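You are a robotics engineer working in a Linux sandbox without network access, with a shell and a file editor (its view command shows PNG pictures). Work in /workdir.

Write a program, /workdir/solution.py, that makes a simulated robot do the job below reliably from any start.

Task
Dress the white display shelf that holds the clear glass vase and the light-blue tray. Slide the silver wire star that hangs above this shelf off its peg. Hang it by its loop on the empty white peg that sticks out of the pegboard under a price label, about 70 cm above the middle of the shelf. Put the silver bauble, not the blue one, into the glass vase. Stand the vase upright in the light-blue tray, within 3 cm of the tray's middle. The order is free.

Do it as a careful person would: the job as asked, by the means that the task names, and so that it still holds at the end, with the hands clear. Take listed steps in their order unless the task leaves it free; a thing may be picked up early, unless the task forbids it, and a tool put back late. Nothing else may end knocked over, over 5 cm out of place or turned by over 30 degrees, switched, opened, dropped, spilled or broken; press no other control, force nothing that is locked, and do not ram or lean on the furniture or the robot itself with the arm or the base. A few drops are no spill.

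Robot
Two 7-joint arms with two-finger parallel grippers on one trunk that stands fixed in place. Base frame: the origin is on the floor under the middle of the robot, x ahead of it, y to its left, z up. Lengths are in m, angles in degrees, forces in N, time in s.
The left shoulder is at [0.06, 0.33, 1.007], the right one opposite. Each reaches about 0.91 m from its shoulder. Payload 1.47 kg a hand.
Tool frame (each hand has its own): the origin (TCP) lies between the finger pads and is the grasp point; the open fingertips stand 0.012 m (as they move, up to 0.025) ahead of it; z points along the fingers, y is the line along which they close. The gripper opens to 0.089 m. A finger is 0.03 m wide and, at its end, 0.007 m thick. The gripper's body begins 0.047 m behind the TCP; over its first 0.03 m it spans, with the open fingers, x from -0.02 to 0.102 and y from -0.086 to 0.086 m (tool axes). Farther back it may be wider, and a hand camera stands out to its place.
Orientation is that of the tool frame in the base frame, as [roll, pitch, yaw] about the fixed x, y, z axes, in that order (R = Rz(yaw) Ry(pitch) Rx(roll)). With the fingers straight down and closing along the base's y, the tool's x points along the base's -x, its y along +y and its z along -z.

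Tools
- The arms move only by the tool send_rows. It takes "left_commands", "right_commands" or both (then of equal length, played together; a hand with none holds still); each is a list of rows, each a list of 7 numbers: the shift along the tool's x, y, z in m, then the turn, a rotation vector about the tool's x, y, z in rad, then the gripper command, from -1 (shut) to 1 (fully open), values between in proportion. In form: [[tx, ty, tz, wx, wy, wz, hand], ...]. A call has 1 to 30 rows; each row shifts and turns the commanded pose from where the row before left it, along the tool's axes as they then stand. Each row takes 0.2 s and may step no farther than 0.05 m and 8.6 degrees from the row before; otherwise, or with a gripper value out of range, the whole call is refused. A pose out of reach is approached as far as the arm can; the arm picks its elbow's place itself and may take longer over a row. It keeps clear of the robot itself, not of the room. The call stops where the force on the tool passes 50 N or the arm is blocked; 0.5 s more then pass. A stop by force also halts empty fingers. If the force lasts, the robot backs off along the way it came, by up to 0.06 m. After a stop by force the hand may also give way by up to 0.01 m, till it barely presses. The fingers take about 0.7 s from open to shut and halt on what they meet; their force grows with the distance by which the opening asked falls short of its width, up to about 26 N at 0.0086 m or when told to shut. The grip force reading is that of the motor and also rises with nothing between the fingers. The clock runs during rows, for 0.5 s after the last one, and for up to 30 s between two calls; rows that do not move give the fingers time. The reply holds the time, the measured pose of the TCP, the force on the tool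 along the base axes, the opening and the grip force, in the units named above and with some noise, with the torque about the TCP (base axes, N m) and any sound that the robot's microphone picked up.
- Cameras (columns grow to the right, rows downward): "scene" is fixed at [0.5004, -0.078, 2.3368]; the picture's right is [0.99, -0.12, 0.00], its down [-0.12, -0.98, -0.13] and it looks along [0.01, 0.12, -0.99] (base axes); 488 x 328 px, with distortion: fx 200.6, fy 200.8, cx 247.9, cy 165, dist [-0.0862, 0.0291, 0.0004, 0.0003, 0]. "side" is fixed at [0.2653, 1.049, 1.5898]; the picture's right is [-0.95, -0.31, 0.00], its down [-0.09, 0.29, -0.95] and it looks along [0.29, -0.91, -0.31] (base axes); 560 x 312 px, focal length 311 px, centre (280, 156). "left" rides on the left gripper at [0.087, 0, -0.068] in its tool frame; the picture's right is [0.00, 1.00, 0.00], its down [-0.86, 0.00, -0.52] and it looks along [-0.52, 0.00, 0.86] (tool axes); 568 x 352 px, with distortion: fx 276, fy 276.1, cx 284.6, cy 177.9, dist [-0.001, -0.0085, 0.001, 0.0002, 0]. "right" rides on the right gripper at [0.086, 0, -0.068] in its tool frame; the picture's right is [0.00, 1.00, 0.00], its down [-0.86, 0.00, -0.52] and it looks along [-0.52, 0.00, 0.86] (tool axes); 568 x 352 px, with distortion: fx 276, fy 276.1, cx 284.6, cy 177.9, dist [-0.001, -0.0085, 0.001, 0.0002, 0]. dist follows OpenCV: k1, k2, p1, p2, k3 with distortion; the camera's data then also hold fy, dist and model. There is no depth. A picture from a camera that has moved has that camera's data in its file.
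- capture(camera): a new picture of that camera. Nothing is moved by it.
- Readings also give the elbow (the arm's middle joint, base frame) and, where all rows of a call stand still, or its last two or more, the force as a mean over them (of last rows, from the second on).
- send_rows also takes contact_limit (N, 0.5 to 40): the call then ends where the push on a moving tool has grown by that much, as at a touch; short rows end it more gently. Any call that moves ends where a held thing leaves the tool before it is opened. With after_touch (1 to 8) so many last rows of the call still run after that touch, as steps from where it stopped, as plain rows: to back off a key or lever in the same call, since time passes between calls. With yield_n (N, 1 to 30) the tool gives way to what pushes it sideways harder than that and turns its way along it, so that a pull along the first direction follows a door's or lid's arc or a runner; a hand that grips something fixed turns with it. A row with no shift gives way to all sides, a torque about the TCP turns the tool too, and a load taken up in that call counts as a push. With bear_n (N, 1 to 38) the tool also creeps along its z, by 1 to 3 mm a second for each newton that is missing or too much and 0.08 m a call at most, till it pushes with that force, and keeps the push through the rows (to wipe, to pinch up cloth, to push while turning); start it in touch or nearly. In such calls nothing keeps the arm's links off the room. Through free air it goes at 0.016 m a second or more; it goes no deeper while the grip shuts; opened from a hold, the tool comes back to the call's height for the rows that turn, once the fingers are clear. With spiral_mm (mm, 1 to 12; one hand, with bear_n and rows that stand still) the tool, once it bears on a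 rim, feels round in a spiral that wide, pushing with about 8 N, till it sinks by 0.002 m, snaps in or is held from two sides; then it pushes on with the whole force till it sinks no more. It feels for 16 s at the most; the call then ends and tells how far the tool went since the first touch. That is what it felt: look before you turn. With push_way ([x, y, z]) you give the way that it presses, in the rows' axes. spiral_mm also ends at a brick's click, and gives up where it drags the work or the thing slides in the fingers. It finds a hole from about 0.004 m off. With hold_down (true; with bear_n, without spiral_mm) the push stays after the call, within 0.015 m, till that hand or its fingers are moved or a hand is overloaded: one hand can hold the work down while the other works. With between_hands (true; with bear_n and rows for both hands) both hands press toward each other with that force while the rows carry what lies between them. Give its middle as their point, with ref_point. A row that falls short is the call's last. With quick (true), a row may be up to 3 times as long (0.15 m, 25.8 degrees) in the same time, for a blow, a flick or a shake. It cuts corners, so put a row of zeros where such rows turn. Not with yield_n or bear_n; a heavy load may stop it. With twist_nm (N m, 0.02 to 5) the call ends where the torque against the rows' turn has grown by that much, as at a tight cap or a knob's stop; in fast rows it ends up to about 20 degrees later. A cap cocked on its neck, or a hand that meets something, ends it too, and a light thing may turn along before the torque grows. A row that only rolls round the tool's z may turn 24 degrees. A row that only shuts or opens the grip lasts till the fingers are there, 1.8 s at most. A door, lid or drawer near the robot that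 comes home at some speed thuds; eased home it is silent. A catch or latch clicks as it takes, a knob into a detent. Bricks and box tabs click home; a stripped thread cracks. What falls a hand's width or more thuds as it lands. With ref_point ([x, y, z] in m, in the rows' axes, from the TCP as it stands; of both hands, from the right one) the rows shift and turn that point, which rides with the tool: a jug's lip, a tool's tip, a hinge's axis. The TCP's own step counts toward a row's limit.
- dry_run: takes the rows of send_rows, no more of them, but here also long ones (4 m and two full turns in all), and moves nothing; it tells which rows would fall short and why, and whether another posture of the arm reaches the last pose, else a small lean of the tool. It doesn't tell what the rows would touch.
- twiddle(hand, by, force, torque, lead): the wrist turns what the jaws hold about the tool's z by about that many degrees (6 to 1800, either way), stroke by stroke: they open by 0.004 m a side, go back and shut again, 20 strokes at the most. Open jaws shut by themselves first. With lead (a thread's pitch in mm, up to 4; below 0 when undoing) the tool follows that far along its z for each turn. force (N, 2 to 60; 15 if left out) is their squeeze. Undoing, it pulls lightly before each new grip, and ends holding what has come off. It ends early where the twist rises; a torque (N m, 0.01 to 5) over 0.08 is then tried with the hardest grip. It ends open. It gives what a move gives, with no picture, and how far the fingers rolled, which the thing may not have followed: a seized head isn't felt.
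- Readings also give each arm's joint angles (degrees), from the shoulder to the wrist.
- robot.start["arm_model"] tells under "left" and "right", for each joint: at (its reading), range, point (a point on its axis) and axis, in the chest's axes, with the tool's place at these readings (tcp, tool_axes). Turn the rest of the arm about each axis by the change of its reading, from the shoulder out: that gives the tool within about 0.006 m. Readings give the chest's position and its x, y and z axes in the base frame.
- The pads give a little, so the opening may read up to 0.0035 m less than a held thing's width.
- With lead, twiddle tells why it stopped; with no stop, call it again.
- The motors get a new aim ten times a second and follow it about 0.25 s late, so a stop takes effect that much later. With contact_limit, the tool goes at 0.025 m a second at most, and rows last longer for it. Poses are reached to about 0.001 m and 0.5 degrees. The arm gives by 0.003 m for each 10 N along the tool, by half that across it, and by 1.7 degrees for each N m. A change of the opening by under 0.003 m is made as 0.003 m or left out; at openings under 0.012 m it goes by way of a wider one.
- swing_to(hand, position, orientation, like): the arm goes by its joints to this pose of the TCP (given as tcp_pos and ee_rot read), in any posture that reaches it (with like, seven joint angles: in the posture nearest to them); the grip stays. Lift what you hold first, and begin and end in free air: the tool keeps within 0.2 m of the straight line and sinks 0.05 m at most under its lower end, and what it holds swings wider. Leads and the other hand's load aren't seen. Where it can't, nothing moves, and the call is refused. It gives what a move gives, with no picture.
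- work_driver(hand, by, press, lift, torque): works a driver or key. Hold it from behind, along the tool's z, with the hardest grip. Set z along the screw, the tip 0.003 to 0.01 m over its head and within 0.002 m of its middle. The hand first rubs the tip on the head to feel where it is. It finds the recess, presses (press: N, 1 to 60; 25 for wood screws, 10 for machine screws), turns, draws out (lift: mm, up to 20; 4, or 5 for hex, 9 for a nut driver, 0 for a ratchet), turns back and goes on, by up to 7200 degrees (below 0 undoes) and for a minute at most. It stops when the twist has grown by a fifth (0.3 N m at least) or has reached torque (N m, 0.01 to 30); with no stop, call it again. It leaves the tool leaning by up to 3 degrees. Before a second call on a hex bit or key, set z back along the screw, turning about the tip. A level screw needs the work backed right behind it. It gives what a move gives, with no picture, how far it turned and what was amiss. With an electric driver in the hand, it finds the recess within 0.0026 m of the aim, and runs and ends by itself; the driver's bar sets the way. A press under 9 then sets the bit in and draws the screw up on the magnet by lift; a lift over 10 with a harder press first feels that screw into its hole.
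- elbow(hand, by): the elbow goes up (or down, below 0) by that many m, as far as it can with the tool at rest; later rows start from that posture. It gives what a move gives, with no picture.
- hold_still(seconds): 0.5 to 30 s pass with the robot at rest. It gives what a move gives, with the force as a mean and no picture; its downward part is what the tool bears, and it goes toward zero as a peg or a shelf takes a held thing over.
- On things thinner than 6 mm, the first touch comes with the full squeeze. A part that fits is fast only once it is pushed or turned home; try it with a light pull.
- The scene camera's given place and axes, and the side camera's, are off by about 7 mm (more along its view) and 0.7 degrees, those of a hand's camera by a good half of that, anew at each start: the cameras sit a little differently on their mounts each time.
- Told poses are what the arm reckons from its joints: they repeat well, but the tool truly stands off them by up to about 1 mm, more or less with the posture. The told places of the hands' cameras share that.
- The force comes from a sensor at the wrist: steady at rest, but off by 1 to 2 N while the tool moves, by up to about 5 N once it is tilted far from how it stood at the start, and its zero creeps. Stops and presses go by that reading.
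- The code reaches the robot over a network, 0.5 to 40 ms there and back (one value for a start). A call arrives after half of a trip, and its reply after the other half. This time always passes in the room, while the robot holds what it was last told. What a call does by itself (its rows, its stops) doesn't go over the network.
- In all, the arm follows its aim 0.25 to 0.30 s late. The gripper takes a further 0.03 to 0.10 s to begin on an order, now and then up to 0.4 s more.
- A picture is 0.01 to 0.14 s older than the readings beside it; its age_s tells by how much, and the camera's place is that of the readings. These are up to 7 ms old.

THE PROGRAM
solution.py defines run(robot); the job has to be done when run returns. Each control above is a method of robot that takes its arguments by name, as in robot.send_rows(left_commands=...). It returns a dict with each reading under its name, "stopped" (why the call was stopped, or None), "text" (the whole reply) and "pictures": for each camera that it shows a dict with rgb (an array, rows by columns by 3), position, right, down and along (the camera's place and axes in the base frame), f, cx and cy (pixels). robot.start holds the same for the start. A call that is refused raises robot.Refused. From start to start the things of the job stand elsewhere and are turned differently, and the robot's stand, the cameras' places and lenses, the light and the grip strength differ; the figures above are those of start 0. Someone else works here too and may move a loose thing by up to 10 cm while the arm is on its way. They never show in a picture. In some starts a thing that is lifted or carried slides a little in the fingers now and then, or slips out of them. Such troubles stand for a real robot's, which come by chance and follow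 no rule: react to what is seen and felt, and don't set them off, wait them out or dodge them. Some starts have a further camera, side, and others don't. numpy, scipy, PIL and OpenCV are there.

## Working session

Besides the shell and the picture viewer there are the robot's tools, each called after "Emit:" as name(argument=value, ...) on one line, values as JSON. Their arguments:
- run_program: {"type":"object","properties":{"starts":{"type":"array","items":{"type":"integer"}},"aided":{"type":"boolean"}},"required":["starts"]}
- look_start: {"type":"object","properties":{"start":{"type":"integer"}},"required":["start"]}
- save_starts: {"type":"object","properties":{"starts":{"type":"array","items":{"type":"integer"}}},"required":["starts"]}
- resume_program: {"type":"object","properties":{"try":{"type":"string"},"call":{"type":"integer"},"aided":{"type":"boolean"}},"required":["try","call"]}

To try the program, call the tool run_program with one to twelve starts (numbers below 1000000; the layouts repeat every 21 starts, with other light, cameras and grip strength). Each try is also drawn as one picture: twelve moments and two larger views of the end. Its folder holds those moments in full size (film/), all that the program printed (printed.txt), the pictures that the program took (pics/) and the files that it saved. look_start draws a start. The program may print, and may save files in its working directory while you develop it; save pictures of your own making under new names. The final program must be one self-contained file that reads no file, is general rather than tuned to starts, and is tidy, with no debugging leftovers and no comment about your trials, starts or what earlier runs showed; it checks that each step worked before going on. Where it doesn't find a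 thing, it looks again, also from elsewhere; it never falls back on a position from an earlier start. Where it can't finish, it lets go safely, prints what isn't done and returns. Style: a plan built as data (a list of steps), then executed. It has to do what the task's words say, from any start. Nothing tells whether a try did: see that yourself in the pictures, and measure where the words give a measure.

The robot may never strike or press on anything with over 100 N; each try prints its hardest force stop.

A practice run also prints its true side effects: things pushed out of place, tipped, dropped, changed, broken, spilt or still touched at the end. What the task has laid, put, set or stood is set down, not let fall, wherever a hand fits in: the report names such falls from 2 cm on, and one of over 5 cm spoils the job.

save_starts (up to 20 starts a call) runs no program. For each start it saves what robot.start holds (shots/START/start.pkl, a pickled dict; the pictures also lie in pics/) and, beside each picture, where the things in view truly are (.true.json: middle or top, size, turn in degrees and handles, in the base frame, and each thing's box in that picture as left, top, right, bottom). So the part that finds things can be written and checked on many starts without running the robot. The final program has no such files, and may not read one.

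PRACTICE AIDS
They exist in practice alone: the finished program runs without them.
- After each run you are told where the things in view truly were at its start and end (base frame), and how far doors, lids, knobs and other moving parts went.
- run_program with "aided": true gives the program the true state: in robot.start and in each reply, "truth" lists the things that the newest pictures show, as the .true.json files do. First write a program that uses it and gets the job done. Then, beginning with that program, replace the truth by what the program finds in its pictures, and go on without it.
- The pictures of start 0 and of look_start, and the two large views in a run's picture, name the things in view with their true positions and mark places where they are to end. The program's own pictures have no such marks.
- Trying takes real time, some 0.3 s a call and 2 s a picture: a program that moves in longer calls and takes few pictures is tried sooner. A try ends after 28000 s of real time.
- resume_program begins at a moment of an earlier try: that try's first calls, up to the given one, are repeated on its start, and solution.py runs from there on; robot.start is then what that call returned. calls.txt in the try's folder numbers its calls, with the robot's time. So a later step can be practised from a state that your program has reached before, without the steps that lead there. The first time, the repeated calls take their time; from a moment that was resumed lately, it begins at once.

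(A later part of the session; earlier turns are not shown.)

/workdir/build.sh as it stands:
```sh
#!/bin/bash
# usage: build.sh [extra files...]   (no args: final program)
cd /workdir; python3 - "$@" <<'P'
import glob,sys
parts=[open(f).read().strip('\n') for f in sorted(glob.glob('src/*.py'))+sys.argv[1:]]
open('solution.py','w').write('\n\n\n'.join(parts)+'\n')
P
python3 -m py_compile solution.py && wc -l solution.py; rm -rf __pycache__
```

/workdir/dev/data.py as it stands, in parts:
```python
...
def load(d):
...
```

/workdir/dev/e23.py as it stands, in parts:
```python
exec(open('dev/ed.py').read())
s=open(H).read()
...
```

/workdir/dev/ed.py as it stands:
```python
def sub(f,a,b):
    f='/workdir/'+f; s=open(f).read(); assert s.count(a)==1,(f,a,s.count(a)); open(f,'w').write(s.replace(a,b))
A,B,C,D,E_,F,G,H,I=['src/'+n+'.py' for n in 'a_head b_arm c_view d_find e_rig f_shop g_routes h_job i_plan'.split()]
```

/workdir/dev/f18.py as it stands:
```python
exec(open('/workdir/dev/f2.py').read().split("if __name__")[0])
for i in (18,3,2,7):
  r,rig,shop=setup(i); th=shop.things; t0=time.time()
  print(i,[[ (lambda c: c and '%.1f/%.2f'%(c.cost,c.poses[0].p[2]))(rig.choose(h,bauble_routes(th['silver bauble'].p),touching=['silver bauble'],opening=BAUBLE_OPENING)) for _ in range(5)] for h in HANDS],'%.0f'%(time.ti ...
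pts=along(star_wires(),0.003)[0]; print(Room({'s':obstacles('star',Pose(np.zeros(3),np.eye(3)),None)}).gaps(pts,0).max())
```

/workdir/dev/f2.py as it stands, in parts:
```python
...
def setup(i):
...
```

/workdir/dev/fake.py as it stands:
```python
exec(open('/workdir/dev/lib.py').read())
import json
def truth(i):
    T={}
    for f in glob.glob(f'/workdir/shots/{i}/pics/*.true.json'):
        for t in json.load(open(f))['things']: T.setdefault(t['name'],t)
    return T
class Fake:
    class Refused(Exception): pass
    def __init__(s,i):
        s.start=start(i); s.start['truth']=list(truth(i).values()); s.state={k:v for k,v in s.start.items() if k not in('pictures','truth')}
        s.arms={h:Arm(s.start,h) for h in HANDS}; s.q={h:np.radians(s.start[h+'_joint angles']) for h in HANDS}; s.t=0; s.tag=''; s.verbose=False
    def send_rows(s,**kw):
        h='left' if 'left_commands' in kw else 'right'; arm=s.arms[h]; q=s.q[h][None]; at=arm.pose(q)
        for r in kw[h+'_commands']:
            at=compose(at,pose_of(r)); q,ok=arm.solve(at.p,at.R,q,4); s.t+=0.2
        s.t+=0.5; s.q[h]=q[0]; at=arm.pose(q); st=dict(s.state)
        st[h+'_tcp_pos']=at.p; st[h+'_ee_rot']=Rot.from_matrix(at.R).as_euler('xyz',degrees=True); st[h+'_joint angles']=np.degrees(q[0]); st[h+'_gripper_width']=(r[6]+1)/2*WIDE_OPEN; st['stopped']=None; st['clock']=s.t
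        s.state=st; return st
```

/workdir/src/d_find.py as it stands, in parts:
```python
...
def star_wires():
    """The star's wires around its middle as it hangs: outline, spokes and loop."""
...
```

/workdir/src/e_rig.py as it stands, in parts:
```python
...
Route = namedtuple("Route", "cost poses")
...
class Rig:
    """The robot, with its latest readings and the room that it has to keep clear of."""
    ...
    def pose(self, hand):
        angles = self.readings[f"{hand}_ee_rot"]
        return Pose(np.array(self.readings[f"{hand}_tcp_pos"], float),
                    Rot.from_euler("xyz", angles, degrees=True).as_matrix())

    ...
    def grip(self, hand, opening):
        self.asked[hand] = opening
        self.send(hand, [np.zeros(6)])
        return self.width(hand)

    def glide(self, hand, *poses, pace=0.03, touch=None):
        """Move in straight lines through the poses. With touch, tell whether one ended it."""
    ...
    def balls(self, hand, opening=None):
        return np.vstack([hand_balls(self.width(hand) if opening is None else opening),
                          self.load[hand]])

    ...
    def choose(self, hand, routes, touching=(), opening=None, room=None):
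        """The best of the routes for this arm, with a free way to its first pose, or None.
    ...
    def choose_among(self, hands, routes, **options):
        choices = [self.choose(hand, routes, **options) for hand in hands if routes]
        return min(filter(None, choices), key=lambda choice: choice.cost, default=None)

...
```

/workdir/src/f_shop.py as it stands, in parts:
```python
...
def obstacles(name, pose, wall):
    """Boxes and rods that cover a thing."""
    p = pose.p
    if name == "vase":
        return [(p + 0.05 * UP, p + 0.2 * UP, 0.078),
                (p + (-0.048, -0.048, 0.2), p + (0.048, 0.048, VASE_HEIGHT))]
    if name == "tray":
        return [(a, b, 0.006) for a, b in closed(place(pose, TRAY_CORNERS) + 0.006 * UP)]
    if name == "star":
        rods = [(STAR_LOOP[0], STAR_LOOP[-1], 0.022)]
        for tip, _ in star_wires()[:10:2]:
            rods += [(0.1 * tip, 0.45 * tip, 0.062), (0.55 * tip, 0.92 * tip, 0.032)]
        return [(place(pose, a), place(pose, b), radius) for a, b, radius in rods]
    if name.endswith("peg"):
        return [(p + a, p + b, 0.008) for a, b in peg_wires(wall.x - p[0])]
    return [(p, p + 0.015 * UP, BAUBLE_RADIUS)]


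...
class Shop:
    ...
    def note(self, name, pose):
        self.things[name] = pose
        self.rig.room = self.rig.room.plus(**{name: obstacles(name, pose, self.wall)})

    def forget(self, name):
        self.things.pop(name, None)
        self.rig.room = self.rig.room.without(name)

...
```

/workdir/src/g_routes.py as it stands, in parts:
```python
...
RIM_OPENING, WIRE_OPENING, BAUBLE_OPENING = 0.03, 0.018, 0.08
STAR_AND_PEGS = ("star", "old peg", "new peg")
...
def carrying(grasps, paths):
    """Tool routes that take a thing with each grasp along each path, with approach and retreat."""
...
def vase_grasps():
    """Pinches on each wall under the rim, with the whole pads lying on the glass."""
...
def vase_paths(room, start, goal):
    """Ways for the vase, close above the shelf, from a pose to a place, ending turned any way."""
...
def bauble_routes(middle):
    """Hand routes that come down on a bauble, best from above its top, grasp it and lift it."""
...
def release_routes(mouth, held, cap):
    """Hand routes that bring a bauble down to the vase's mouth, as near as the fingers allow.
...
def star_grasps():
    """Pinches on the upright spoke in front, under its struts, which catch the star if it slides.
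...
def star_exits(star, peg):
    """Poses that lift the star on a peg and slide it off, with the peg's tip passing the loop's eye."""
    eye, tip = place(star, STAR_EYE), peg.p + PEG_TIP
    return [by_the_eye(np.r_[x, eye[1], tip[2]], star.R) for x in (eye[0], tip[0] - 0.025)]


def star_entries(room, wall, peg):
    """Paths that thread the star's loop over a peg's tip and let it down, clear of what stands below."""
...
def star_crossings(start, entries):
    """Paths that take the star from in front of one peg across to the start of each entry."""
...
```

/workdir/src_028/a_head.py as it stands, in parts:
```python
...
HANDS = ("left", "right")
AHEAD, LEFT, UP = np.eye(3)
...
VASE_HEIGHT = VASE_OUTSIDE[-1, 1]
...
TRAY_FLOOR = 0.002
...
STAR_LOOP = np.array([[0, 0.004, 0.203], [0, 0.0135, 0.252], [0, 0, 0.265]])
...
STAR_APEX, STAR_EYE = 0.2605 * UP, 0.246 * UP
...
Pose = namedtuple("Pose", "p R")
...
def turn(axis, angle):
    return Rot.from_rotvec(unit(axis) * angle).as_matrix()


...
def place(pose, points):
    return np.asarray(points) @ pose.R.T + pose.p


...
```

```bash
cd /workdir && cat > dev/mc2.py <<'E'
exec(open('/workdir/dev/f2.py').read().split("if __name__")[0])
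B=pickle.load(open('/workdir/dev/balls.pkl','rb')); rnd=np.random.default_rng(int(sys.argv[1]))
def arr(j):
    T=truth(j); pg=np.array(T['picture peg']['top']); o=np.array([pg[0]+0.11,pg[1]])
    return {'vase':np.array(T['faceted glass vase']['centre'][:2])-o,'tray':np.array(T['weighing tray floor']['top'][:2])-o,'silver bauble':np.array(B[j][0][:2])-o,'blue bauble':np.array(B[j][1][:2])-o}
for n in range(int(sys.argv[2])):
    i,j=rnd.integers(21,size=2); r,rig,shop=setup(i); th=shop.things; o=np.array([shop.wall.x,th['new peg'].p[1]])
    for k,v in arr(j).items(): shop.note(k,Pose(np.r_[o+v+rnd.uniform(-0.01,0.01,2),th[k].p[2]],turn(UP,rnd.uniform(0,6.3)) if k=='vase' else th[k].R))
    out=[]; t0=time.time(); goal=th['tray'].p+TRAY_FLOOR*UP; s='bauble'
    for h in HANDS:
        c2=rig.choose(h,release_routes(th['vase'].p+VASE_HEIGHT*UP,0.006*UP,None),touching=['vase'],opening=BAUBLE_OPENING)
        c=rig.choose(h,bauble_routes(th['silver bauble'].p),touching=['silver bauble'],opening=BAUBLE_OPENING)
        s+=' %s %s+%s'%(h[0],c and '%.1f'%c.cost,c2 and '%.1f'%c2.cost)
        if c and c2: s+=' ok'
    out.append(s if 'ok' in s else 'FAIL '+s); shop.forget('silver bauble')
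    P=vase_paths(rig.room,th['vase'],goal); c=rig.choose_among(HANDS,carrying(vase_grasps(),P),touching=['vase'],opening=RIM_OPENING); out.append('vase '+('%s %.1f'%(c.hand[0],c.cost) if c else 'FAIL'))
    shop.note('vase',Pose(goal,np.eye(3)))
    ex=star_exits(th['star'],th['old peg']); en=star_entries(rig.room,shop.wall,th['new peg'])
    P=[Route(p.cost,[th['star'],ex[0],*p.poses]) for p in star_crossings(ex[1],en)]
    c=rig.choose_among(HANDS,carrying(star_grasps(),P),touching=STAR_AND_PEGS,opening=WIRE_OPENING); out.append('star e%.1f '%en[0].cost+('%s %.1f'%(c.hand[0],c.cost) if c else 'FAIL'))
    print('%2d %2d X%.2f y%+.2f'%(i,j,*o),' | '.join(out),'%.0fs'%(time.time()-t0),flush=True)
E
(OMP_NUM_THREADS=1 python3 dev/mc2.py 1 25 > /tmp/a.txt &  OMP_NUM_THREADS=1 python3 dev/mc2.py 2 25 > /tmp/b.txt; wait; cat /tmp/a.txt /tmp/b.txt)
```

```text
 9 10 X0.75 y-0.01 bauble l 1.4+None r 1.0+0.4 ok | vase r 1.5 | star e0.4 FAIL 6s
18 15 X0.75 y+0.04 bauble l 2.3+None r 1.3+0.8 ok | vase r 1.7 | star e0.4 FAIL 6s
 0 15 X0.80 y-0.01 bauble l 1.3+None r 1.1+0.5 ok | vase r 1.1 | star e0.4 FAIL 6s
 8 10 X0.70 y+0.04 bauble l 2.3+1.8 ok r 1.2+0.7 ok | vase r 1.8 | star e0.4 FAIL 5s
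 9 13 X0.75 y-0.01 bauble l 1.7+1.0 ok r 1.3+0.6 ok | vase r 0.9 | star e2.1 FAIL 11s
 1 14 X0.80 y-0.06 bauble l 2.4+None r 1.7+0.4 ok | vase r 1.0 | star e1.3 FAIL 6s
12  5 X0.90 y+0.04 bauble l None+None r 1.5+0.5 ok | vase r 4.9 | star e1.7 FAIL 9s
18  3 X0.75 y+0.04 bauble l 4.1+1.6 ok r None+0.6 | vase r 1.0 | star e1.5 FAIL 7s
 1 13 X0.80 y-0.06 bauble l 2.0+0.9 ok r 1.2+0.7 ok | vase r 1.0 | star e2.1 FAIL 13s
 0 14 X0.80 y-0.01 bauble l 1.9+None r 1.2+0.4 ok | vase r 1.5 | star e1.3 FAIL 6s
10 13 X0.70 y-0.06 bauble l 1.8+1.1 ok r 1.1+0.5 ok | vase r 0.7 | star e2.1 FAIL 10s
 3  5 X0.80 y-0.01 bauble l 5.3+None r 1.5+0.4 ok | vase r 0.8 | star e1.7 FAIL 7s
 4 12 X0.70 y+0.14 bauble l 1.5+1.4 ok r 1.9+0.8 ok | vase r 1.0 | star e0.4 FAIL 5s
15  6 X0.75 y-0.01 bauble l 3.0+1.0 ok r 2.0+0.5 ok | vase r 0.6 | star e2.4 FAIL 7s
11  1 X0.75 y-0.01 bauble l 1.3+None r 1.0+0.6 ok | vase r 0.9 | star e1.4 FAIL 6s
 1 20 X0.80 y-0.06 bauble l 2.2+None r 1.9+0.5 ok | vase r 0.6 | star e2.2 FAIL 8s
12  8 X0.90 y+0.04 bauble l 3.8+None r 1.5+0.5 ok | vase r 1.0 | star e0.4 FAIL 8s
14 15 X0.75 y+0.09 bauble l 1.9+1.7 ok r 1.3+0.7 ok | vase r 0.9 | star e0.4 FAIL 6s
10 15 X0.70 y-0.06 bauble l 2.0+None r 1.0+0.5 ok | vase r 1.3 | star e0.4 FAIL 6s
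 4 16 X0.70 y+0.14 bauble l 2.7+1.5 ok r 2.1+1.0 ok | vase r 2.3 | star e6.5 FAIL 6s
 3 11 X0.80 y-0.01 bauble l 1.1+None r 1.0+0.8 ok | vase r 1.0 | star e2.5 FAIL 6s
11  1 X0.75 y-0.01 bauble l 1.4+None r 1.0+0.4 ok | vase r 1.1 | star e0.8 FAIL 6s
12  3 X0.90 y+0.04 FAIL bauble l 4.1+None r None+0.5 | vase r 1.0 | star e1.1 FAIL 5s
15  4 X0.75 y-0.01 bauble l 1.7+None r 1.5+0.6 ok | vase r 1.1 | star e1.7 FAIL 6s
 2  2 X0.80 y+0.09 bauble l 3.1+None r 4.4+0.8 ok | vase r 2.4 | star e0.4 FAIL 7s
17  5 X0.80 y+0.04 bauble l 2.9+None r 1.8+0.9 ok | vase r 1.0 | star e1.7 FAIL 5s
 6 11 X0.75 y+0.04 bauble l 1.6+1.3 ok r 1.8+0.7 ok | vase r 1.0 | star e2.3 FAIL 5s
 6  7 X0.75 y+0.04 bauble l 2.1+1.1 ok r 2.5+0.7 ok | vase r 1.0 | star e1.7 FAIL 6s
20  4 X0.80 y+0.09 bauble l 2.7+None r 1.7+0.9 ok | vase r 1.8 | star e1.7 FAIL 5s
10 18 X0.70 y-0.06 bauble l 4.3+1.9 ok r 3.0+0.7 ok | vase r 3.7 | star e0.8 FAIL 9s
10 14 X0.70 y-0.06 bauble l 1.9+None r 1.4+0.5 ok | vase r 0.8 | star e1.4 FAIL 6s
20  3 X0.80 y+0.09 bauble l 3.2+1.1 ok r None+0.6 | vase r 1.0 | star e1.1 FAIL 6s
13 10 X0.80 y+0.04 bauble l 1.2+None r 1.2+0.5 ok | vase r 2.4 | star e0.4 FAIL 5s
 2  0 X0.80 y+0.09 bauble l 1.9+1.6 ok r 1.8+0.7 ok | vase r 2.1 | star e1.4 FAIL 6s
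10 20 X0.70 y-0.06 bauble l 2.9+1.0 ok r 1.8+0.4 ok | vase r 0.6 | star e2.2 FAIL 8s
16  9 X0.85 y+0.04 bauble l 1.1+5.9 ok r 1.0+0.4 ok | vase r 0.9 | star e2.0 FAIL 9s
14  1 X0.75 y+0.09 bauble l 2.3+1.4 ok r 1.5+0.8 ok | vase r 1.3 | star e0.6 FAIL 5s
20  1 X0.80 y+0.09 bauble l 1.9+1.7 ok r 1.2+0.6 ok | vase r 2.1 | star e1.7 FAIL 5s
17 20 X0.80 y+0.04 bauble l 2.8+0.8 ok r 3.1+0.6 ok | vase r 0.8 | star e2.4 FAIL 7s
10  2 X0.70 y-0.06 bauble l 2.8+None r 1.9+0.7 ok | vase r 1.1 | star e0.4 FAIL 6s
 3 19 X0.80 y-0.01 bauble l 1.1+None r 1.0+0.5 ok | vase r 0.8 | star e2.1 FAIL 6s
 6 18 X0.75 y+0.04 bauble l 8.4+1.8 ok r None+1.1 | vase r 2.2 | star e0.8 FAIL 7s
 4  5 X0.70 y+0.14 bauble l 2.5+2.0 ok r 2.5+1.1 ok | vase r 1.3 | star e1.7 FAIL 6s
 4 15 X0.70 y+0.14 bauble l 2.1+2.1 ok r 1.4+0.9 ok | vase r 1.1 | star e0.4 FAIL 6s
11 19 X0.75 y-0.01 bauble l 1.3+None r 1.1+0.5 ok | vase r 0.7 | star e1.9 FAIL 6s
 3 18 X0.80 y-0.01 FAIL bauble l 5.8+None r None+0.6 | vase r 2.2 | star e0.6 FAIL 6s
 4 20 X0.70 y+0.14 bauble l 3.2+1.7 ok r 9.4+0.7 ok | vase r 1.0 | star e2.2 FAIL 11s
11  9 X0.75 y-0.01 bauble l 1.1+1.0 ok r 1.1+0.5 ok | vase r 0.7 | star e1.5 FAIL 8s
 3  3 X0.80 y-0.01 bauble l 3.9+1.1 ok r None+0.4 | vase r 0.6 | star e1.1 FAIL 8s
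18 13 X0.75 y+0.04 bauble l 2.4+1.7 ok r 1.8+1.0 ok | vase l 3.0 | star e1.9 FAIL 9s
```

```bash
cd /workdir && python3 - <<'E'
exec(open('dev/ed.py').read())
sub(F,'''        rods = [(STAR_LOOP[0], STAR_LOOP[-1], 0.022)]
        for tip, _ in star_wires()[:10:2]:
            rods += [(0.1 * tip, 0.45 * tip, 0.062), (0.55 * tip, 0.92 * tip, 0.032)]
        return [(place(pose, a), place(pose, b), radius) for a, b, radius in rods]
''','''        spokes = [(p, place(pose, 0.87 * corner), 0.04) for corner, _ in star_wires()[:10]]
        return spokes + [(p, place(pose, STAR_EYE), 0.025)]
''')
E
python3 dev/f18.py; (OMP_NUM_THREADS=1 python3 dev/f2.py "range(0,21,2)" > /tmp/a.txt &  OMP_NUM_THREADS=1 python3 dev/f2.py "range(1,21,2)" > /tmp/b.txt; wait; cat /tmp/a.txt /tmp/b.txt | sort -n)
```

```text
18 [['6.8/0.87', '6.6/0.89', '4.7/0.88', '5.5/0.88', '7.0/0.84'], [None, None, None, None, None]] 11
3 [['3.8/0.87', '3.7/0.87', '4.0/0.87', '3.7/0.87', '3.8/0.87'], [None, None, None, None, None]] 11
2 [['2.6/0.89', '2.7/0.88', '2.5/0.88', '2.9/0.87', '2.6/0.88'], ['9.3/0.83', '8.3/0.87', '8.2/0.83', '8.7/0.88', '7.6/0.87']] 15
7 [['2.3/0.89', '2.5/0.88', '2.5/0.88', '2.3/0.88', '2.7/0.88'], ['2.8/0.87', '1.9/0.89', '2.0/0.89', '2.4/0.88', '2.1/0.88']] 8
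0.0028756708
0 vase p0.0 r c1.1 z[ 0.1  0.3 -0.9] 2s | before r 1.0+0.3 2s | after l 2.3+0.8 r 10.3+0.4 6s | star e1.3 l c3.2 z[1. 0. 0.] 3s cam -1
1 vase p0.0 r c1.1 z[ 0.3 -0.  -0.9] 2s | before r 1.0+0.4 2s | after l 1.6+1.1 r 1.5+0.3 4s | star e0.6 l c3.2 z[1. 0. 0.] 4s cam -1
2 vase p0.0 r c2.1 z[ 0.3  0.1 -0.9] 1s | before r 7.2+0.9 2s | after l 2.9+1.3 r 8.1+0.6 4s | star e0.4 l c5.7 z[1. 0. 0.] 4s cam -1
3 vase p0.0 r c0.7 z[ 0.3 -0.1 -0.9] 3s | before l 3.7+1.1 4s | after l 3.7+0.7 4s | star e1.3 l c3.5 z[1. 0. 0.] 3s cam -1
4 vase p0.0 r c1.8 z[ 0.3  0.1 -0.9] 2s | before l 2.4+2.3 r 2.6+1.1 3s | after 2s | star e1.7 l c10.0 z[1. 0. 0.] 7s cam +1
5 vase p0.0 r c1.5 z[ 0.2  0.2 -0.9] 1s | before l 2.2+1.9 r 2.0+0.6 3s | after l 4.8+0.8 r 1.6+0.6 4s | star e1.7 l c7.4 z[1. 0. 0.] 4s cam -1
6 vase p0.0 r c1.0 z[-0.   0.3 -0.9] 2s | before l 3.0+1.6 r 3.1+0.6 4s | after 2s | star e2.4 l c6.3 z[1. 0. 0.] 5s cam -1
7 vase p0.0 r c1.0 z[ 0.3 -0.1 -0.9] 2s | before l 2.6+2.4 r 2.9+0.7 3s | after l 6.5+0.9 7s | star e1.1 l c7.4 z[1. 0. 0.] 6s cam -1
8 vase p0.0 r c0.9 z[ 0.  -0.3 -0.9] 2s | before l 2.3+2.3 r 1.5+0.6 3s | after l 3.2+2.0 r 2.1+0.7 4s | star e0.4 l c5.4 z[1. 0. 0.] 4s cam -1
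9 vase p0.0 r c0.7 z[ 0.3 -0.2 -0.9] 3s | before l 1.1+0.9 r 1.0+0.5 4s | after l 1.1+0.9 r 1.2+0.5 4s | star e2.0 l c4.6 z[1. 0. 0.] 4s cam -1
10 vase p0.0 r c1.7 z[ 0.3  0.1 -0.9] 2s | before r 0.9+0.5 2s | after l 1.3+1.4 r 1.0+0.5 4s | star e0.4 l c3.8 z[1. 0. 0.] 4s cam -1
11 vase p0.0 r c0.9 z[ 0.1 -0.3 -0.9] 2s | before l 1.2+6.8 r 1.3+0.6 5s | after l 1.2+0.7 r 1.6+0.4 4s | star e2.2 l c5.5 z[1. 0. 0.] 4s cam -1
12 vase p0.0 r c5.0 z[ 0.4  0.1 -0.9] 4s | before r 1.7+0.5 3s | after l 1.2+0.9 r 2.0+0.4 5s | star e0.4 l c3.4 z[1. 0. 0.] 5s cam -1
13 vase p0.0 l c3.5 z[ 0.2 -0.3 -0.9] 10s | before l 2.0+0.8 r 2.8+0.4 4s | after l 3.2+0.6 4s | star e1.9 l c5.0 z[1. 0. 0.] 5s cam -1
14 vase p0.0 r c2.8 z[ 0.3  0.2 -0.9] 3s | before l 2.2+5.6 r 1.8+0.6 4s | after l 2.7+0.8 r 1.6+0.7 3s | star e1.5 l c6.3 z[1. 0. 0.] 4s cam -1
15 vase p0.0 r c1.0 z[ 0.3 -0.  -0.9] 2s | before r 1.1+0.6 2s | after l 1.2+0.8 r 1.2+0.6 4s | star e0.4 l c3.8 z[1. 0. 0.] 4s cam -1
16 vase p0.0 r c8.0 z[ 0.5 -0.  -0.9] 3s | before r 1.4+0.6 2s | after l 1.1+0.7 r 2.0+0.5 5s | star e2.3 l c5.7 z[1. 0. 0.] 5s cam -1
17 vase p0.0 r c1.1 z[ 0.2 -0.2 -0.9] 2s | before r 1.3+0.6 2s | after l 1.2+0.6 r 1.4+0.5 4s | star e0.4 l c3.0 z[1. 0. 0.] 4s cam -1
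18 vase p0.0 r c2.3 z[ 0.3  0.2 -0.9] 2s | before l 6.6+2.3 5s | after l 9.7+0.8 6s | star e0.8 l c8.8 z[1. 0. 0.] 6s cam +1
19 vase p0.0 r c0.8 z[ 0.2  0.2 -0.9] 2s | before r 1.2+0.5 2s | after l 1.1+0.8 r 1.5+0.6 4s | star e2.1 l c5.5 z[1. 0. 0.] 3s cam -1
20 vase p0.0 r c0.9 z[ 0.3 -0.  -0.9] 2s | before l 2.5+1.1 r 2.3+0.7 3s | after l 4.0+0.9 6s | star e2.2 l c7.4 z[1. 0. 0.] 6s cam -1
```

```bash
cd /workdir && ./build.sh dev/x_move.py dev/wrap.py && (OMP_NUM_THREADS=1 python3 dev/mc2.py 1 25 > /tmp/a.txt &  OMP_NUM_THREADS=1 python3 dev/mc2.py 2 25 > /tmp/b.txt; wait; cat /tmp/a.txt /tmp/b.txt | grep FAIL;  cat /tmp/a.txt /tmp/b.txt | awk '{printf "%s/%s/%s ", $1,$2,$(NF-1)}')
```

```text
1991 solution.py
12  3 X0.90 y+0.04 FAIL bauble l 3.1+None r None+0.5 | vase r 1.0 | star e1.1 l 4.2 9s
 3 18 X0.80 y-0.01 FAIL bauble l 8.1+None r None+0.6 | vase r 2.2 | star e0.6 l 3.0 7s
9/10/3.0 18/15/4.8 0/15/2.6 8/10/5.4 9/13/4.9 1/14/3.1 12/5/5.0 18/3/7.4 1/13/4.1 0/14/3.5 10/13/5.6 3/5/3.6 4/12/8.2 15/6/5.0 11/1/4.6 1/20/4.5 12/8/3.5 14/15/5.5 10/15/3.9 4/16/14.4 3/11/4.9 11/1/4.2 12/3/4.2 15/4/4.3 2/2/6.2 17/5/4.0 6/11/5.9 6/7/5.3 20/4/7.9 10/18/4.5 10/14/4.9 20/3/6.7 13/10/3.2 2/0/7.5 10/20/6.0 16/9/4.8 14/1/8.0 20/1/7.8 17/20/4.5 10/2/3.9 3/19/4.2 6/18/7.8 4/5/10.0 4/15/8.6 11/19/4.5 3/18/3.0 4/20/8.8 11/9/4.2 3/3/3.0 18/13/8.7 
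```

Emit:
run_program(starts=[0,13,20,3,18,7,16,5])

```text
start 0: the program ran to its end; ended at 258 s after 89 calls; force stops 0; side effects: none; picture: runs/029_start0/film.png
truly, at the start (base frame, m): wire star middle [0.596, 0.384, 1.275], turned -90.0 degrees; picture peg top [0.69, -0.011, 1.458], turned -90.0 degrees; round bauble middle [0.59, 0.142, 0.797], turned 109.0 degrees; vase top [0.557, -0.455, 0.772], turned 169.0 degrees; faceted glass vase middle [0.557, -0.455, 0.904], turned 169.0 degrees; weighing tray floor top [0.599, -0.022, 0.762], turned 7.0 degrees
truly, at the end (base frame, m): wire star middle [0.596, 0.384, 1.275], turned -90.0 degrees; picture peg top [0.69, -0.011, 1.458], turned -90.0 degrees; round bauble middle [0.589, -0.01, 0.81], turned 39.0 degrees; vase top [0.601, -0.026, 0.774], turned 125.0 degrees; faceted glass vase middle [0.601, -0.026, 0.906], turned 125.0 degrees; weighing tray floor top [0.599, -0.022, 0.762], turned 7.0 degrees; small glitter penguin middle [0.624, -0.663, 1.138], turned -60.0 degrees; small glitter penguin middle [0.691, -0.814, 1.138], turned -80.0 degrees
put off silver bauble [72. 13.]
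put off vase [14. 84.]
put off vase [92. 34.]
put off tray [ 66. -24.]
calls 89 shots 30 clock 258.1 real 368 cpu 65

start 13: the program ran to its end; ended at 283 s after 110 calls; force stops 0; side effects: none; picture: runs/029_start13/film.png
truly, at the start (base frame, m): wire star middle [0.596, 0.434, 1.275], turned -90.0 degrees; picture peg top [0.69, 0.039, 1.458], turned -90.0 degrees; round bauble middle [0.645, 0.263, 0.797], turned 40.0 degrees; vase top [0.61, -0.091, 0.772], turned -180.0 degrees; faceted glass vase middle [0.61, -0.091, 0.904], turned -180.0 degrees; weighing tray floor top [0.618, 0.111, 0.762], turned 7.0 degrees; small glitter penguin middle [0.624, -0.613, 1.138], turned -60.0 degrees
truly, at the end (base frame, m): wire star middle [0.596, 0.434, 1.275], turned -90.0 degrees; picture peg top [0.69, 0.039, 1.458], turned -90.0 degrees; round bauble middle [0.627, 0.125, 0.81], turned -18.0 degrees; vase top [0.616, 0.109, 0.774], turned -119.0 degrees; faceted glass vase middle [0.616, 0.109, 0.906], turned -119.0 degrees; weighing tray floor top [0.618, 0.111, 0.762], turned 7.0 degrees; small glitter penguin middle [0.624, -0.613, 1.138], turned -60.0 degrees; small glitter penguin middle [0.691, -0.764, 1.138], turned -80.0 degrees
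put off silver bauble [13. 71.]
put off vase [ -7. -83.]
put off vase [ 78. -17.]
put off tray [  0. 100.]
Trouble: there is no free way for the vase.
Trouble: there is no free way for the vase.
Trouble: there is no free way for the vase.
calls 110 shots 35 clock 282.8 real 434 cpu 82

start 20: the program ran to its end; ended at 258 s after 93 calls; force stops 0; side effects: none; picture: runs/029_start20/film.png
truly, at the start (base frame, m): wire star middle [0.596, 0.484, 1.275], turned -90.0 degrees; picture peg top [0.69, 0.089, 1.458], turned -90.0 degrees; round bauble middle [0.755, 0.162, 0.797], turned -51.0 degrees; vase top [0.568, -0.269, 0.772], turned 145.0 degrees; faceted glass vase middle [0.568, -0.269, 0.904], turned 145.0 degrees; weighing tray floor top [0.575, -0.024, 0.762], turned 85.0 degrees; small glitter penguin middle [0.624, -0.563, 1.138], turned -60.0 degrees
truly, at the end (base frame, m): wire star middle [0.596, 0.484, 1.275], turned -90.0 degrees; picture peg top [0.69, 0.089, 1.458], turned -90.0 degrees; round bauble middle [0.553, -0.013, 0.808], turned -132.0 degrees; vase top [0.574, -0.019, 0.774], turned 142.0 degrees; faceted glass vase middle [0.574, -0.019, 0.906], turned 142.0 degrees; weighing tray floor top [0.575, -0.024, 0.762], turned 85.0 degrees; small glitter penguin middle [0.624, -0.563, 1.138], turned -60.0 degrees; small glitter penguin middle [0.691, -0.714, 1.138], turned -80.0 degrees
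put off silver bauble [-96.  10.]
put off vase [ 25. -67.]
put off vase [62. 73.]
put off tray [20. 72.]
calls 93 shots 32 clock 258.2 real 389 cpu 73

start 3: the program ran to its end; ended at 257 s after 95 calls; force stops 0; side effects: none; picture: runs/029_start3/film.png
truly, at the start (base frame, m): wire star middle [0.596, 0.384, 1.275], turned -90.0 degrees; picture peg top [0.69, -0.011, 1.458], turned -90.0 degrees; round bauble middle [0.682, 0.332, 0.797], turned 168.0 degrees; vase top [0.554, -0.375, 0.772], turned 71.0 degrees; faceted glass vase middle [0.554, -0.375, 0.904], turned 71.0 degrees; weighing tray floor top [0.547, -0.097, 0.762], turned -176.0 degrees
truly, at the end (base frame, m): wire star middle [0.596, 0.384, 1.275], turned -90.0 degrees; picture peg top [0.69, -0.011, 1.458], turned -90.0 degrees; round bauble middle [0.535, -0.111, 0.81], turned 9.0 degrees; vase top [0.546, -0.094, 0.774], turned 70.0 degrees; faceted glass vase middle [0.546, -0.094, 0.906], turned 70.0 degrees; weighing tray floor top [0.547, -0.097, 0.762], turned -177.0 degrees; small glitter penguin middle [0.624, -0.663, 1.138], turned -60.0 degrees; small glitter penguin middle [0.691, -0.814, 1.138], turned -80.0 degrees
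put off silver bauble [ 55. -58.]
put off vase [67. 67.]
put off vase [ 18. -92.]
put off tray [43. 77.]
calls 95 shots 32 clock 256.8 real 387 cpu 74

start 18: the program ran to its end; ended at 305 s after 117 calls; force stops 0; side effects: none; picture: runs/029_start18/film.png
truly, at the start (base frame, m): wire star middle [0.546, 0.434, 1.275], turned -90.0 degrees; picture peg top [0.64, 0.039, 1.458], turned -90.0 degrees; round bauble middle [0.618, 0.357, 0.797], turned -148.0 degrees; vase top [0.669, -0.243, 0.772], turned 28.0 degrees; faceted glass vase middle [0.669, -0.243, 0.904], turned 28.0 degrees; weighing tray floor top [0.521, 0.041, 0.762], turned -179.0 degrees; small glitter penguin middle [0.574, -0.613, 1.138], turned -60.0 degrees
truly, at the end (base frame, m): wire star middle [0.546, 0.434, 1.275], turned -90.0 degrees; picture peg top [0.64, 0.039, 1.458], turned -90.0 degrees; round bauble middle [0.529, 0.059, 0.799], turned -140.0 degrees; vase top [0.521, 0.042, 0.774], turned 27.0 degrees; faceted glass vase middle [0.521, 0.042, 0.906], turned 27.0 degrees; weighing tray floor top [0.521, 0.041, 0.762], turned -179.0 degrees; small glitter penguin middle [0.574, -0.613, 1.138], turned -60.0 degrees; small glitter penguin middle [0.641, -0.764, 1.138], turned -80.0 degrees
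put off silver bauble [41. 90.]
put off vase [-69. -71.]
put off vase [-54.  50.]
put off tray [12. 90.]
calls 117 shots 35 clock 305.1 real 445 cpu 73

start 7: the program ran to its end; ended at 274 s after 96 calls; force stops 0; side effects: none; picture: runs/029_start7/film.png
truly, at the start (base frame, m): wire star middle [0.546, 0.434, 1.275], turned -90.0 degrees; picture peg top [0.64, 0.039, 1.458], turned -90.0 degrees; round bauble middle [0.61, 0.271, 0.797], turned 80.0 degrees; vase top [0.554, -0.289, 0.772], turned -102.0 degrees; faceted glass vase middle [0.554, -0.289, 0.904], turned -102.0 degrees; weighing tray floor top [0.503, 0.068, 0.762], turned 173.0 degrees; small glitter penguin middle [0.574, -0.613, 1.138], turned -60.0 degrees
truly, at the end (base frame, m): wire star middle [0.546, 0.434, 1.275], turned -90.0 degrees; picture peg top [0.64, 0.039, 1.458], turned -90.0 degrees; round bauble middle [0.483, 0.069, 0.808], turned -23.0 degrees; vase top [0.504, 0.069, 0.774], turned -93.0 degrees; faceted glass vase middle [0.504, 0.069, 0.906], turned -93.0 degrees; weighing tray floor top [0.503, 0.068, 0.762], turned 173.0 degrees; small glitter penguin middle [0.574, -0.613, 1.138], turned -60.0 degrees; small glitter penguin middle [0.641, -0.764, 1.138], turned -80.0 degrees
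put off silver bauble [54. 50.]
put off vase [ 9. 82.]
put off vase [68. 24.]
put off tray [79. -2.]
calls 96 shots 32 clock 273.7 real 399 cpu 74

start 16: the program ran to its end; ended at 312 s after 104 calls; force stops 0; side effects: none; picture: runs/029_start16/film.png
truly, at the start (base frame, m): wire star middle [0.646, 0.434, 1.275], turned -90.0 degrees; picture peg top [0.74, 0.039, 1.458], turned -90.0 degrees; round bauble middle [0.72, 0.152, 0.797], turned -23.0 degrees; vase top [0.769, -0.248, 0.772], turned 99.0 degrees; faceted glass vase middle [0.769, -0.248, 0.904], turned 99.0 degrees; weighing tray floor top [0.738, -0.038, 0.762], turned -44.0 degrees
truly, at the end (base frame, m): wire star middle [0.646, 0.434, 1.275], turned -90.0 degrees; picture peg top [0.74, 0.039, 1.458], turned -90.0 degrees; round bauble middle [0.753, -0.038, 0.811], turned -99.0 degrees; vase top [0.735, -0.036, 0.774], turned 107.0 degrees; faceted glass vase middle [0.735, -0.036, 0.906], turned 107.0 degrees; weighing tray floor top [0.738, -0.038, 0.762], turned -44.0 degrees; small glitter penguin middle [0.674, -0.613, 1.138], turned -60.0 degrees
put off silver bauble [53. 47.]
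Trouble: no hand can get at the silver bauble.
Trouble: the bauble lies on the shelf.
put off vase [-11. -87.]
put off vase [-90. -22.]
put off tray [-45.  55.]
calls 104 shots 36 clock 312.3 real 468 cpu 91

start 5: the program ran to its end; ended at 276 s after 96 calls; force stops 0; side effects: none; picture: runs/029_start5/film.png
truly, at the start (base frame, m): wire star middle [0.596, 0.484, 1.275], turned -90.0 degrees; picture peg top [0.69, 0.089, 1.458], turned -90.0 degrees; round bauble middle [0.73, -0.132, 0.797], turned 44.0 degrees; vase top [0.63, -0.321, 0.772], turned -42.0 degrees; faceted glass vase middle [0.63, -0.321, 0.904], turned -42.0 degrees; weighing tray floor top [0.586, 0.034, 0.762], turned -35.0 degrees; small glitter penguin middle [0.624, -0.563, 1.138], turned -60.0 degrees
truly, at the end (base frame, m): wire star middle [0.596, 0.484, 1.275], turned -90.0 degrees; picture peg top [0.69, 0.089, 1.458], turned -90.0 degrees; round bauble middle [0.588, 0.034, 0.811], turned 58.0 degrees; vase top [0.59, 0.037, 0.774], turned -43.0 degrees; faceted glass vase middle [0.59, 0.037, 0.906], turned -43.0 degrees; weighing tray floor top [0.586, 0.034, 0.762], turned -35.0 degrees; small glitter penguin middle [0.624, -0.563, 1.138], turned -60.0 degrees; small glitter penguin middle [0.691, -0.714, 1.138], turned -80.0 degrees
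put off silver bauble [-74.  31.]
put off vase [75. 25.]
Trouble: no hand can get at the vase.
Trouble: no hand can get at the vase.
Trouble: no hand can get at the vase.
put off vase [-76. -51.]
put off tray [ 20. -88.]
calls 96 shots 29 clock 276.3 real 379 cpu 69
```

```bash
cd /workdir && cat dev/x_slip.py; cat > dev/x_bslip.py <<'E'
# the bauble is let fall once, at the lift or part way to the vase; the star is left out
_make_plan = make_plan
def make_plan(job): return _make_plan(job)[:2]
_trav = Rig.travel
def _slip(self, choice):
    h = choice.hand
    if len(self.load[h]) and not getattr(self, 'slipped', 0):
        self.slipped = 1; rnd = np.random.default_rng(int(abs(self.pose(h).p[1]) * 1e7)); share = rnd.choice([0, 0.3, 0.7, 1.0])
        a, b = self.pose(h), choice.way[0]
        if share: self.glide(h, Pose(a.p + share * (b.p - a.p), a.R @ Rot.from_rotvec(share * Rot.from_matrix(a.R.T @ b.R).as_rotvec()).as_matrix()))
        print('drop at', self.pose(h).p.round(3)); self.grip(h, 0.08); self.grip(h, 0.0)
    _trav(self, choice)
Rig.travel = _slip
E
./build.sh dev/x_bslip.py dev/wrap.py
```

```text
# forced slip of the vase over the tray's rim; the star is left out
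_make_plan = make_plan
def make_plan(job): return _make_plan(job)[:2]
_carry = Job.carry
def _slip_carry(self, *poses, **o):
    if self.hold.name == 'vase' and o.get('pace') == 0.01 and not getattr(self, 'slipped', 0):
        self.slipped = 1; tray = self.things['tray']
        want = np.random.default_rng(int(abs(tray.p[1]) * 1e5)).uniform(-0.03, 0.045)
        a, b = poses[0], poses[-1]
        for k in np.linspace(0, 1, 400):
            p = a.p + k * (b.p - a.p); out = (np.abs(place(inverse(tray), p))[:2] - TRAY_SIZE[:2] / 2).max()
            if out < want: break
        R = a.R @ Rot.from_rotvec(k * Rot.from_matrix(a.R.T @ b.R).as_rotvec()).as_matrix()
        _carry(self, a, Pose(p, R), **o); print('forced slip, middle %.0f mm outside the rim' % (1000 * out)); _say('FORCED SLIP', out)
        self.rig.grip(self.hold.hand, 0.012); self.rig.grip(self.hold.hand, 0.0); self.carried(); self.check_hold(); return True
    return _carry(self, *poses, **o)
Job.carry = _slip_carry
1983 solution.py
```

Emit:
run_program(starts=[0,1,9,11,17,19])

```text
start 0: the program ran to its end; ended at 1061 s after 309 calls; force stops 0; side effects: none; picture: runs/030_start0/film.png
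truly, at the start (base frame, m): wire star middle [0.596, 0.384, 1.275], turned -90.0 degrees; picture peg top [0.69, -0.011, 1.458], turned -90.0 degrees; round bauble middle [0.59, 0.142, 0.797], turned 109.0 degrees; vase top [0.557, -0.455, 0.772], turned 169.0 degrees; faceted glass vase middle [0.557, -0.455, 0.904], turned 169.0 degrees; weighing tray floor top [0.599, -0.022, 0.762], turned 7.0 degrees
truly, at the end (base frame, m): wire star middle [0.596, 0.384, 1.275], turned -90.0 degrees; picture peg top [0.69, -0.011, 1.458], turned -90.0 degrees; round bauble middle [0.529, 0.013, 0.789], turned -180.0 degrees; vase top [0.6, -0.024, 0.774], turned 169.0 degrees; faceted glass vase middle [0.6, -0.024, 0.906], turned 169.0 degrees; weighing tray floor top [0.599, -0.023, 0.762], turned 6.0 degrees; small glitter penguin middle [0.624, -0.663, 1.138], turned -60.0 degrees
drop at [0.644 0.041 0.965]
Trouble: the silver bauble isn't between the fingers.
Trouble: no bauble shows in the vase.
Trouble: the silver bauble hasn't been found.
Trouble: the bauble lies on the shelf.
Trouble: the silver bauble isn't to be seen.
Trouble: no bauble shows in the vase.
Trouble: the silver bauble hasn't been found.
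Trouble: the bauble lies on the shelf.
Trouble: no hand can get at the silver bauble.
Trouble: no bauble shows in the vase.
Trouble: the silver bauble hasn't been found.
Trouble: no bauble shows in the vase.
Trouble: the silver bauble hasn't been found.
Trouble: the bauble lies on the shelf.
Trouble: no hand can get at the silver bauble.
Trouble: the bauble lies on the shelf.
Trouble: the silver bauble isn't to be seen.
Trouble: the bauble lies on the shelf.
Not done: put the silver bauble into the vase.
calls 309 shots 127 clock 1061.4 real 1440 cpu 452

start 1: the program ran to its end; ended at 389 s after 138 calls; force stops 0; side effects: none; picture: runs/030_start1/film.png
truly, at the start (base frame, m): wire star middle [0.596, 0.334, 1.275], turned -90.0 degrees; picture peg top [0.69, -0.061, 1.458], turned -90.0 degrees; round bauble middle [0.669, -0.094, 0.797], turned 9.0 degrees; vase top [0.601, -0.467, 0.772], turned -91.0 degrees; faceted glass vase middle [0.601, -0.467, 0.904], turned -91.0 degrees; weighing tray floor top [0.684, -0.247, 0.762], turned -162.0 degrees
truly, at the end (base frame, m): wire star middle [0.596, 0.334, 1.275], turned -90.0 degrees; picture peg top [0.69, -0.061, 1.458], turned -90.0 degrees; round bauble middle [0.69, -0.26, 0.807], turned -84.0 degrees; vase top [0.686, -0.243, 0.774], turned -91.0 degrees; faceted glass vase middle [0.686, -0.243, 0.906], turned -91.0 degrees; weighing tray floor top [0.685, -0.251, 0.762], turned -163.0 degrees; small glitter penguin middle [0.624, -0.713, 1.138], turned -60.0 degrees
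drop at [ 0.694 -0.108  0.996]
Trouble: the silver bauble isn't between the fingers.
Trouble: no bauble shows in the vase.
Trouble: the silver bauble hasn't been found.
Trouble: the bauble lies on the shelf.
calls 138 shots 48 clock 389.1 real 560 cpu 139

start 9: the program ran to its end; ended at 840 s after 248 calls; force stops 0; side effects: none; picture: runs/030_start9/film.png
truly, at the start (base frame, m): wire star middle [0.546, 0.384, 1.275], turned -90.0 degrees; picture peg top [0.64, -0.011, 1.458], turned -90.0 degrees; round bauble middle [0.541, 0.05, 0.797], turned 19.0 degrees; vase top [0.554, -0.375, 0.772], turned -179.0 degrees; faceted glass vase middle [0.554, -0.375, 0.904], turned -179.0 degrees; weighing tray floor top [0.5, -0.147, 0.762], turned 173.0 degrees; small glitter penguin middle [0.574, -0.663, 1.138], turned -60.0 degrees
truly, at the end (base frame, m): wire star middle [0.546, 0.384, 1.275], turned -90.0 degrees; picture peg top [0.64, -0.011, 1.458], turned -90.0 degrees; round bauble middle [0.709, -0.567, 0.785], turned 3.0 degrees; vase top [0.5, -0.143, 0.774], turned 140.0 degrees; faceted glass vase middle [0.5, -0.143, 0.906], turned 140.0 degrees; weighing tray floor top [0.5, -0.147, 0.762], turned 173.0 degrees; small glitter penguin middle [0.574, -0.663, 1.138], turned -60.0 degrees
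drop at [0.542 0.05  0.837]
Trouble: the vase isn't to be seen.
Trouble: the bauble lies on the shelf.
Trouble: no hand can get at the silver bauble.
Trouble: the bauble lies on the shelf.
Trouble: no hand can get at the silver bauble.
Trouble: no bauble shows in the vase.
Trouble: the silver bauble hasn't been found.
Trouble: the bauble lies on the shelf.
Trouble: no hand can get at the silver bauble.
Trouble: the bauble lies on the shelf.
Trouble: no hand can get at the silver bauble.
Trouble: the bauble lies on the shelf.
Trouble: no hand can get at the silver bauble.
Trouble: the bauble lies on the shelf.
Trouble: no hand can get at the silver bauble.
Trouble: the bauble lies on the shelf.
Trouble: no hand can get at the silver bauble.
Trouble: the bauble lies on the shelf.
Not done: put the silver bauble into the vase.
calls 248 shots 99 clock 839.7 real 1215 cpu 355

start 11: the program ran to its end; ended at 422 s after 143 calls; force stops 0; side effects: none; picture: runs/030_start11/film.png
truly, at the start (base frame, m): wire star middle [0.546, 0.384, 1.275], turned -90.0 degrees; picture peg top [0.64, -0.011, 1.458], turned -90.0 degrees; round bauble middle [0.558, 0.118, 0.797], turned 50.0 degrees; vase top [0.583, -0.378, 0.772], turned 87.0 degrees; faceted glass vase middle [0.583, -0.378, 0.904], turned 87.0 degrees; weighing tray floor top [0.568, -0.051, 0.762], turned 178.0 degrees; small glitter penguin middle [0.574, -0.663, 1.138], turned -60.0 degrees
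truly, at the end (base frame, m): wire star middle [0.546, 0.384, 1.275], turned -90.0 degrees; picture peg top [0.64, -0.011, 1.458], turned -90.0 degrees; round bauble middle [0.55, -0.047, 0.806], turned 69.0 degrees; vase top [0.57, -0.054, 0.774], turned 88.0 degrees; faceted glass vase middle [0.57, -0.054, 0.906], turned 88.0 degrees; weighing tray floor top [0.568, -0.052, 0.762], turned 178.0 degrees; small glitter penguin middle [0.574, -0.663, 1.138], turned -60.0 degrees; small glitter penguin middle [0.641, -0.814, 1.138], turned -80.0 degrees
drop at [0.5   0.033 0.987]
Trouble: the silver bauble isn't between the fingers.
Trouble: no bauble shows in the vase.
Trouble: the silver bauble hasn't been found.
Trouble: the bauble lies on the shelf.
calls 143 shots 46 clock 422.1 real 564 cpu 128

start 17: the program ran to its end; ended at 1194 s after 350 calls; force stops 0; side effects: bauble on the floor; picture: runs/030_start17/film.png
truly, at the start (base frame, m): wire star middle [0.596, 0.434, 1.275], turned -90.0 degrees; picture peg top [0.69, 0.039, 1.458], turned -90.0 degrees; round bauble middle [0.637, 0.029, 0.797], turned 119.0 degrees; vase top [0.648, -0.402, 0.772], turned -17.0 degrees; faceted glass vase middle [0.648, -0.402, 0.904], turned -17.0 degrees; weighing tray floor top [0.633, -0.163, 0.762], turned -20.0 degrees; small glitter penguin middle [0.624, -0.613, 1.138], turned -60.0 degrees
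truly, at the end (base frame, m): wire star middle [0.596, 0.434, 1.275], turned -90.0 degrees; picture peg top [0.69, 0.039, 1.458], turned -90.0 degrees; round bauble middle [-0.125, -1.472, 0.025], turned 64.0 degrees; vase top [0.637, -0.16, 0.774], turned -11.0 degrees; faceted glass vase middle [0.637, -0.16, 0.906], turned -11.0 degrees; weighing tray floor top [0.633, -0.163, 0.762], turned -20.0 degrees; small glitter penguin middle [0.624, -0.613, 1.138], turned -60.0 degrees; small glitter penguin middle [0.691, -0.764, 1.138], turned -80.0 degrees
drop at [0.636 0.024 0.837]
Trouble: the vase isn't to be seen.
Trouble: no bauble shows in the vase.
Trouble: the silver bauble hasn't been found.
Trouble: no bauble shows in the vase.
Trouble: the silver bauble hasn't been found.
Trouble: no bauble shows in the vase.
Trouble: the silver bauble hasn't been found.
Trouble: no bauble shows in the vase.
Trouble: the silver bauble hasn't been found.
Trouble: no bauble shows in the vase.
Trouble: the silver bauble hasn't been found.
Trouble: no bauble shows in the vase.
Trouble: the silver bauble hasn't been found.
Trouble: no bauble shows in the vase.
Trouble: the silver bauble hasn't been found.
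Trouble: no bauble shows in the vase.
Trouble: the silver bauble hasn't been found.
Trouble: no bauble shows in the vase.
Not done: put the silver bauble into the vase.
calls 350 shots 151 clock 1193.7 real 1632 cpu 532

start 19: the program ran to its end; ended at 266 s after 102 calls; force stops 0; side effects: none; picture: runs/030_start19/film.png
truly, at the start (base frame, m): wire star middle [0.546, 0.384, 1.275], turned -90.0 degrees; picture peg top [0.64, -0.011, 1.458], turned -90.0 degrees; round bauble middle [0.625, 0.031, 0.797], turned 6.0 degrees; vase top [0.57, -0.448, 0.772], turned -162.0 degrees; faceted glass vase middle [0.57, -0.448, 0.904], turned -162.0 degrees; weighing tray floor top [0.577, -0.171, 0.762], turned -65.0 degrees; small glitter penguin middle [0.574, -0.663, 1.138], turned -60.0 degrees
truly, at the end (base frame, m): wire star middle [0.546, 0.384, 1.275], turned -90.0 degrees; picture peg top [0.64, -0.011, 1.458], turned -90.0 degrees; round bauble middle [0.558, -0.168, 0.81], turned -46.0 degrees; vase top [0.579, -0.172, 0.774], turned -162.0 degrees; faceted glass vase middle [0.579, -0.172, 0.906], turned -162.0 degrees; weighing tray floor top [0.577, -0.171, 0.762], turned -65.0 degrees; small glitter penguin middle [0.574, -0.663, 1.138], turned -60.0 degrees; small glitter penguin middle [0.641, -0.814, 1.138], turned -80.0 degrees
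drop at [ 0.636 -0.031  0.966]
Trouble: the silver bauble isn't between the fingers.
Trouble: the bauble lies on the shelf.
calls 102 shots 31 clock 265.6 real 344 cpu 71
```

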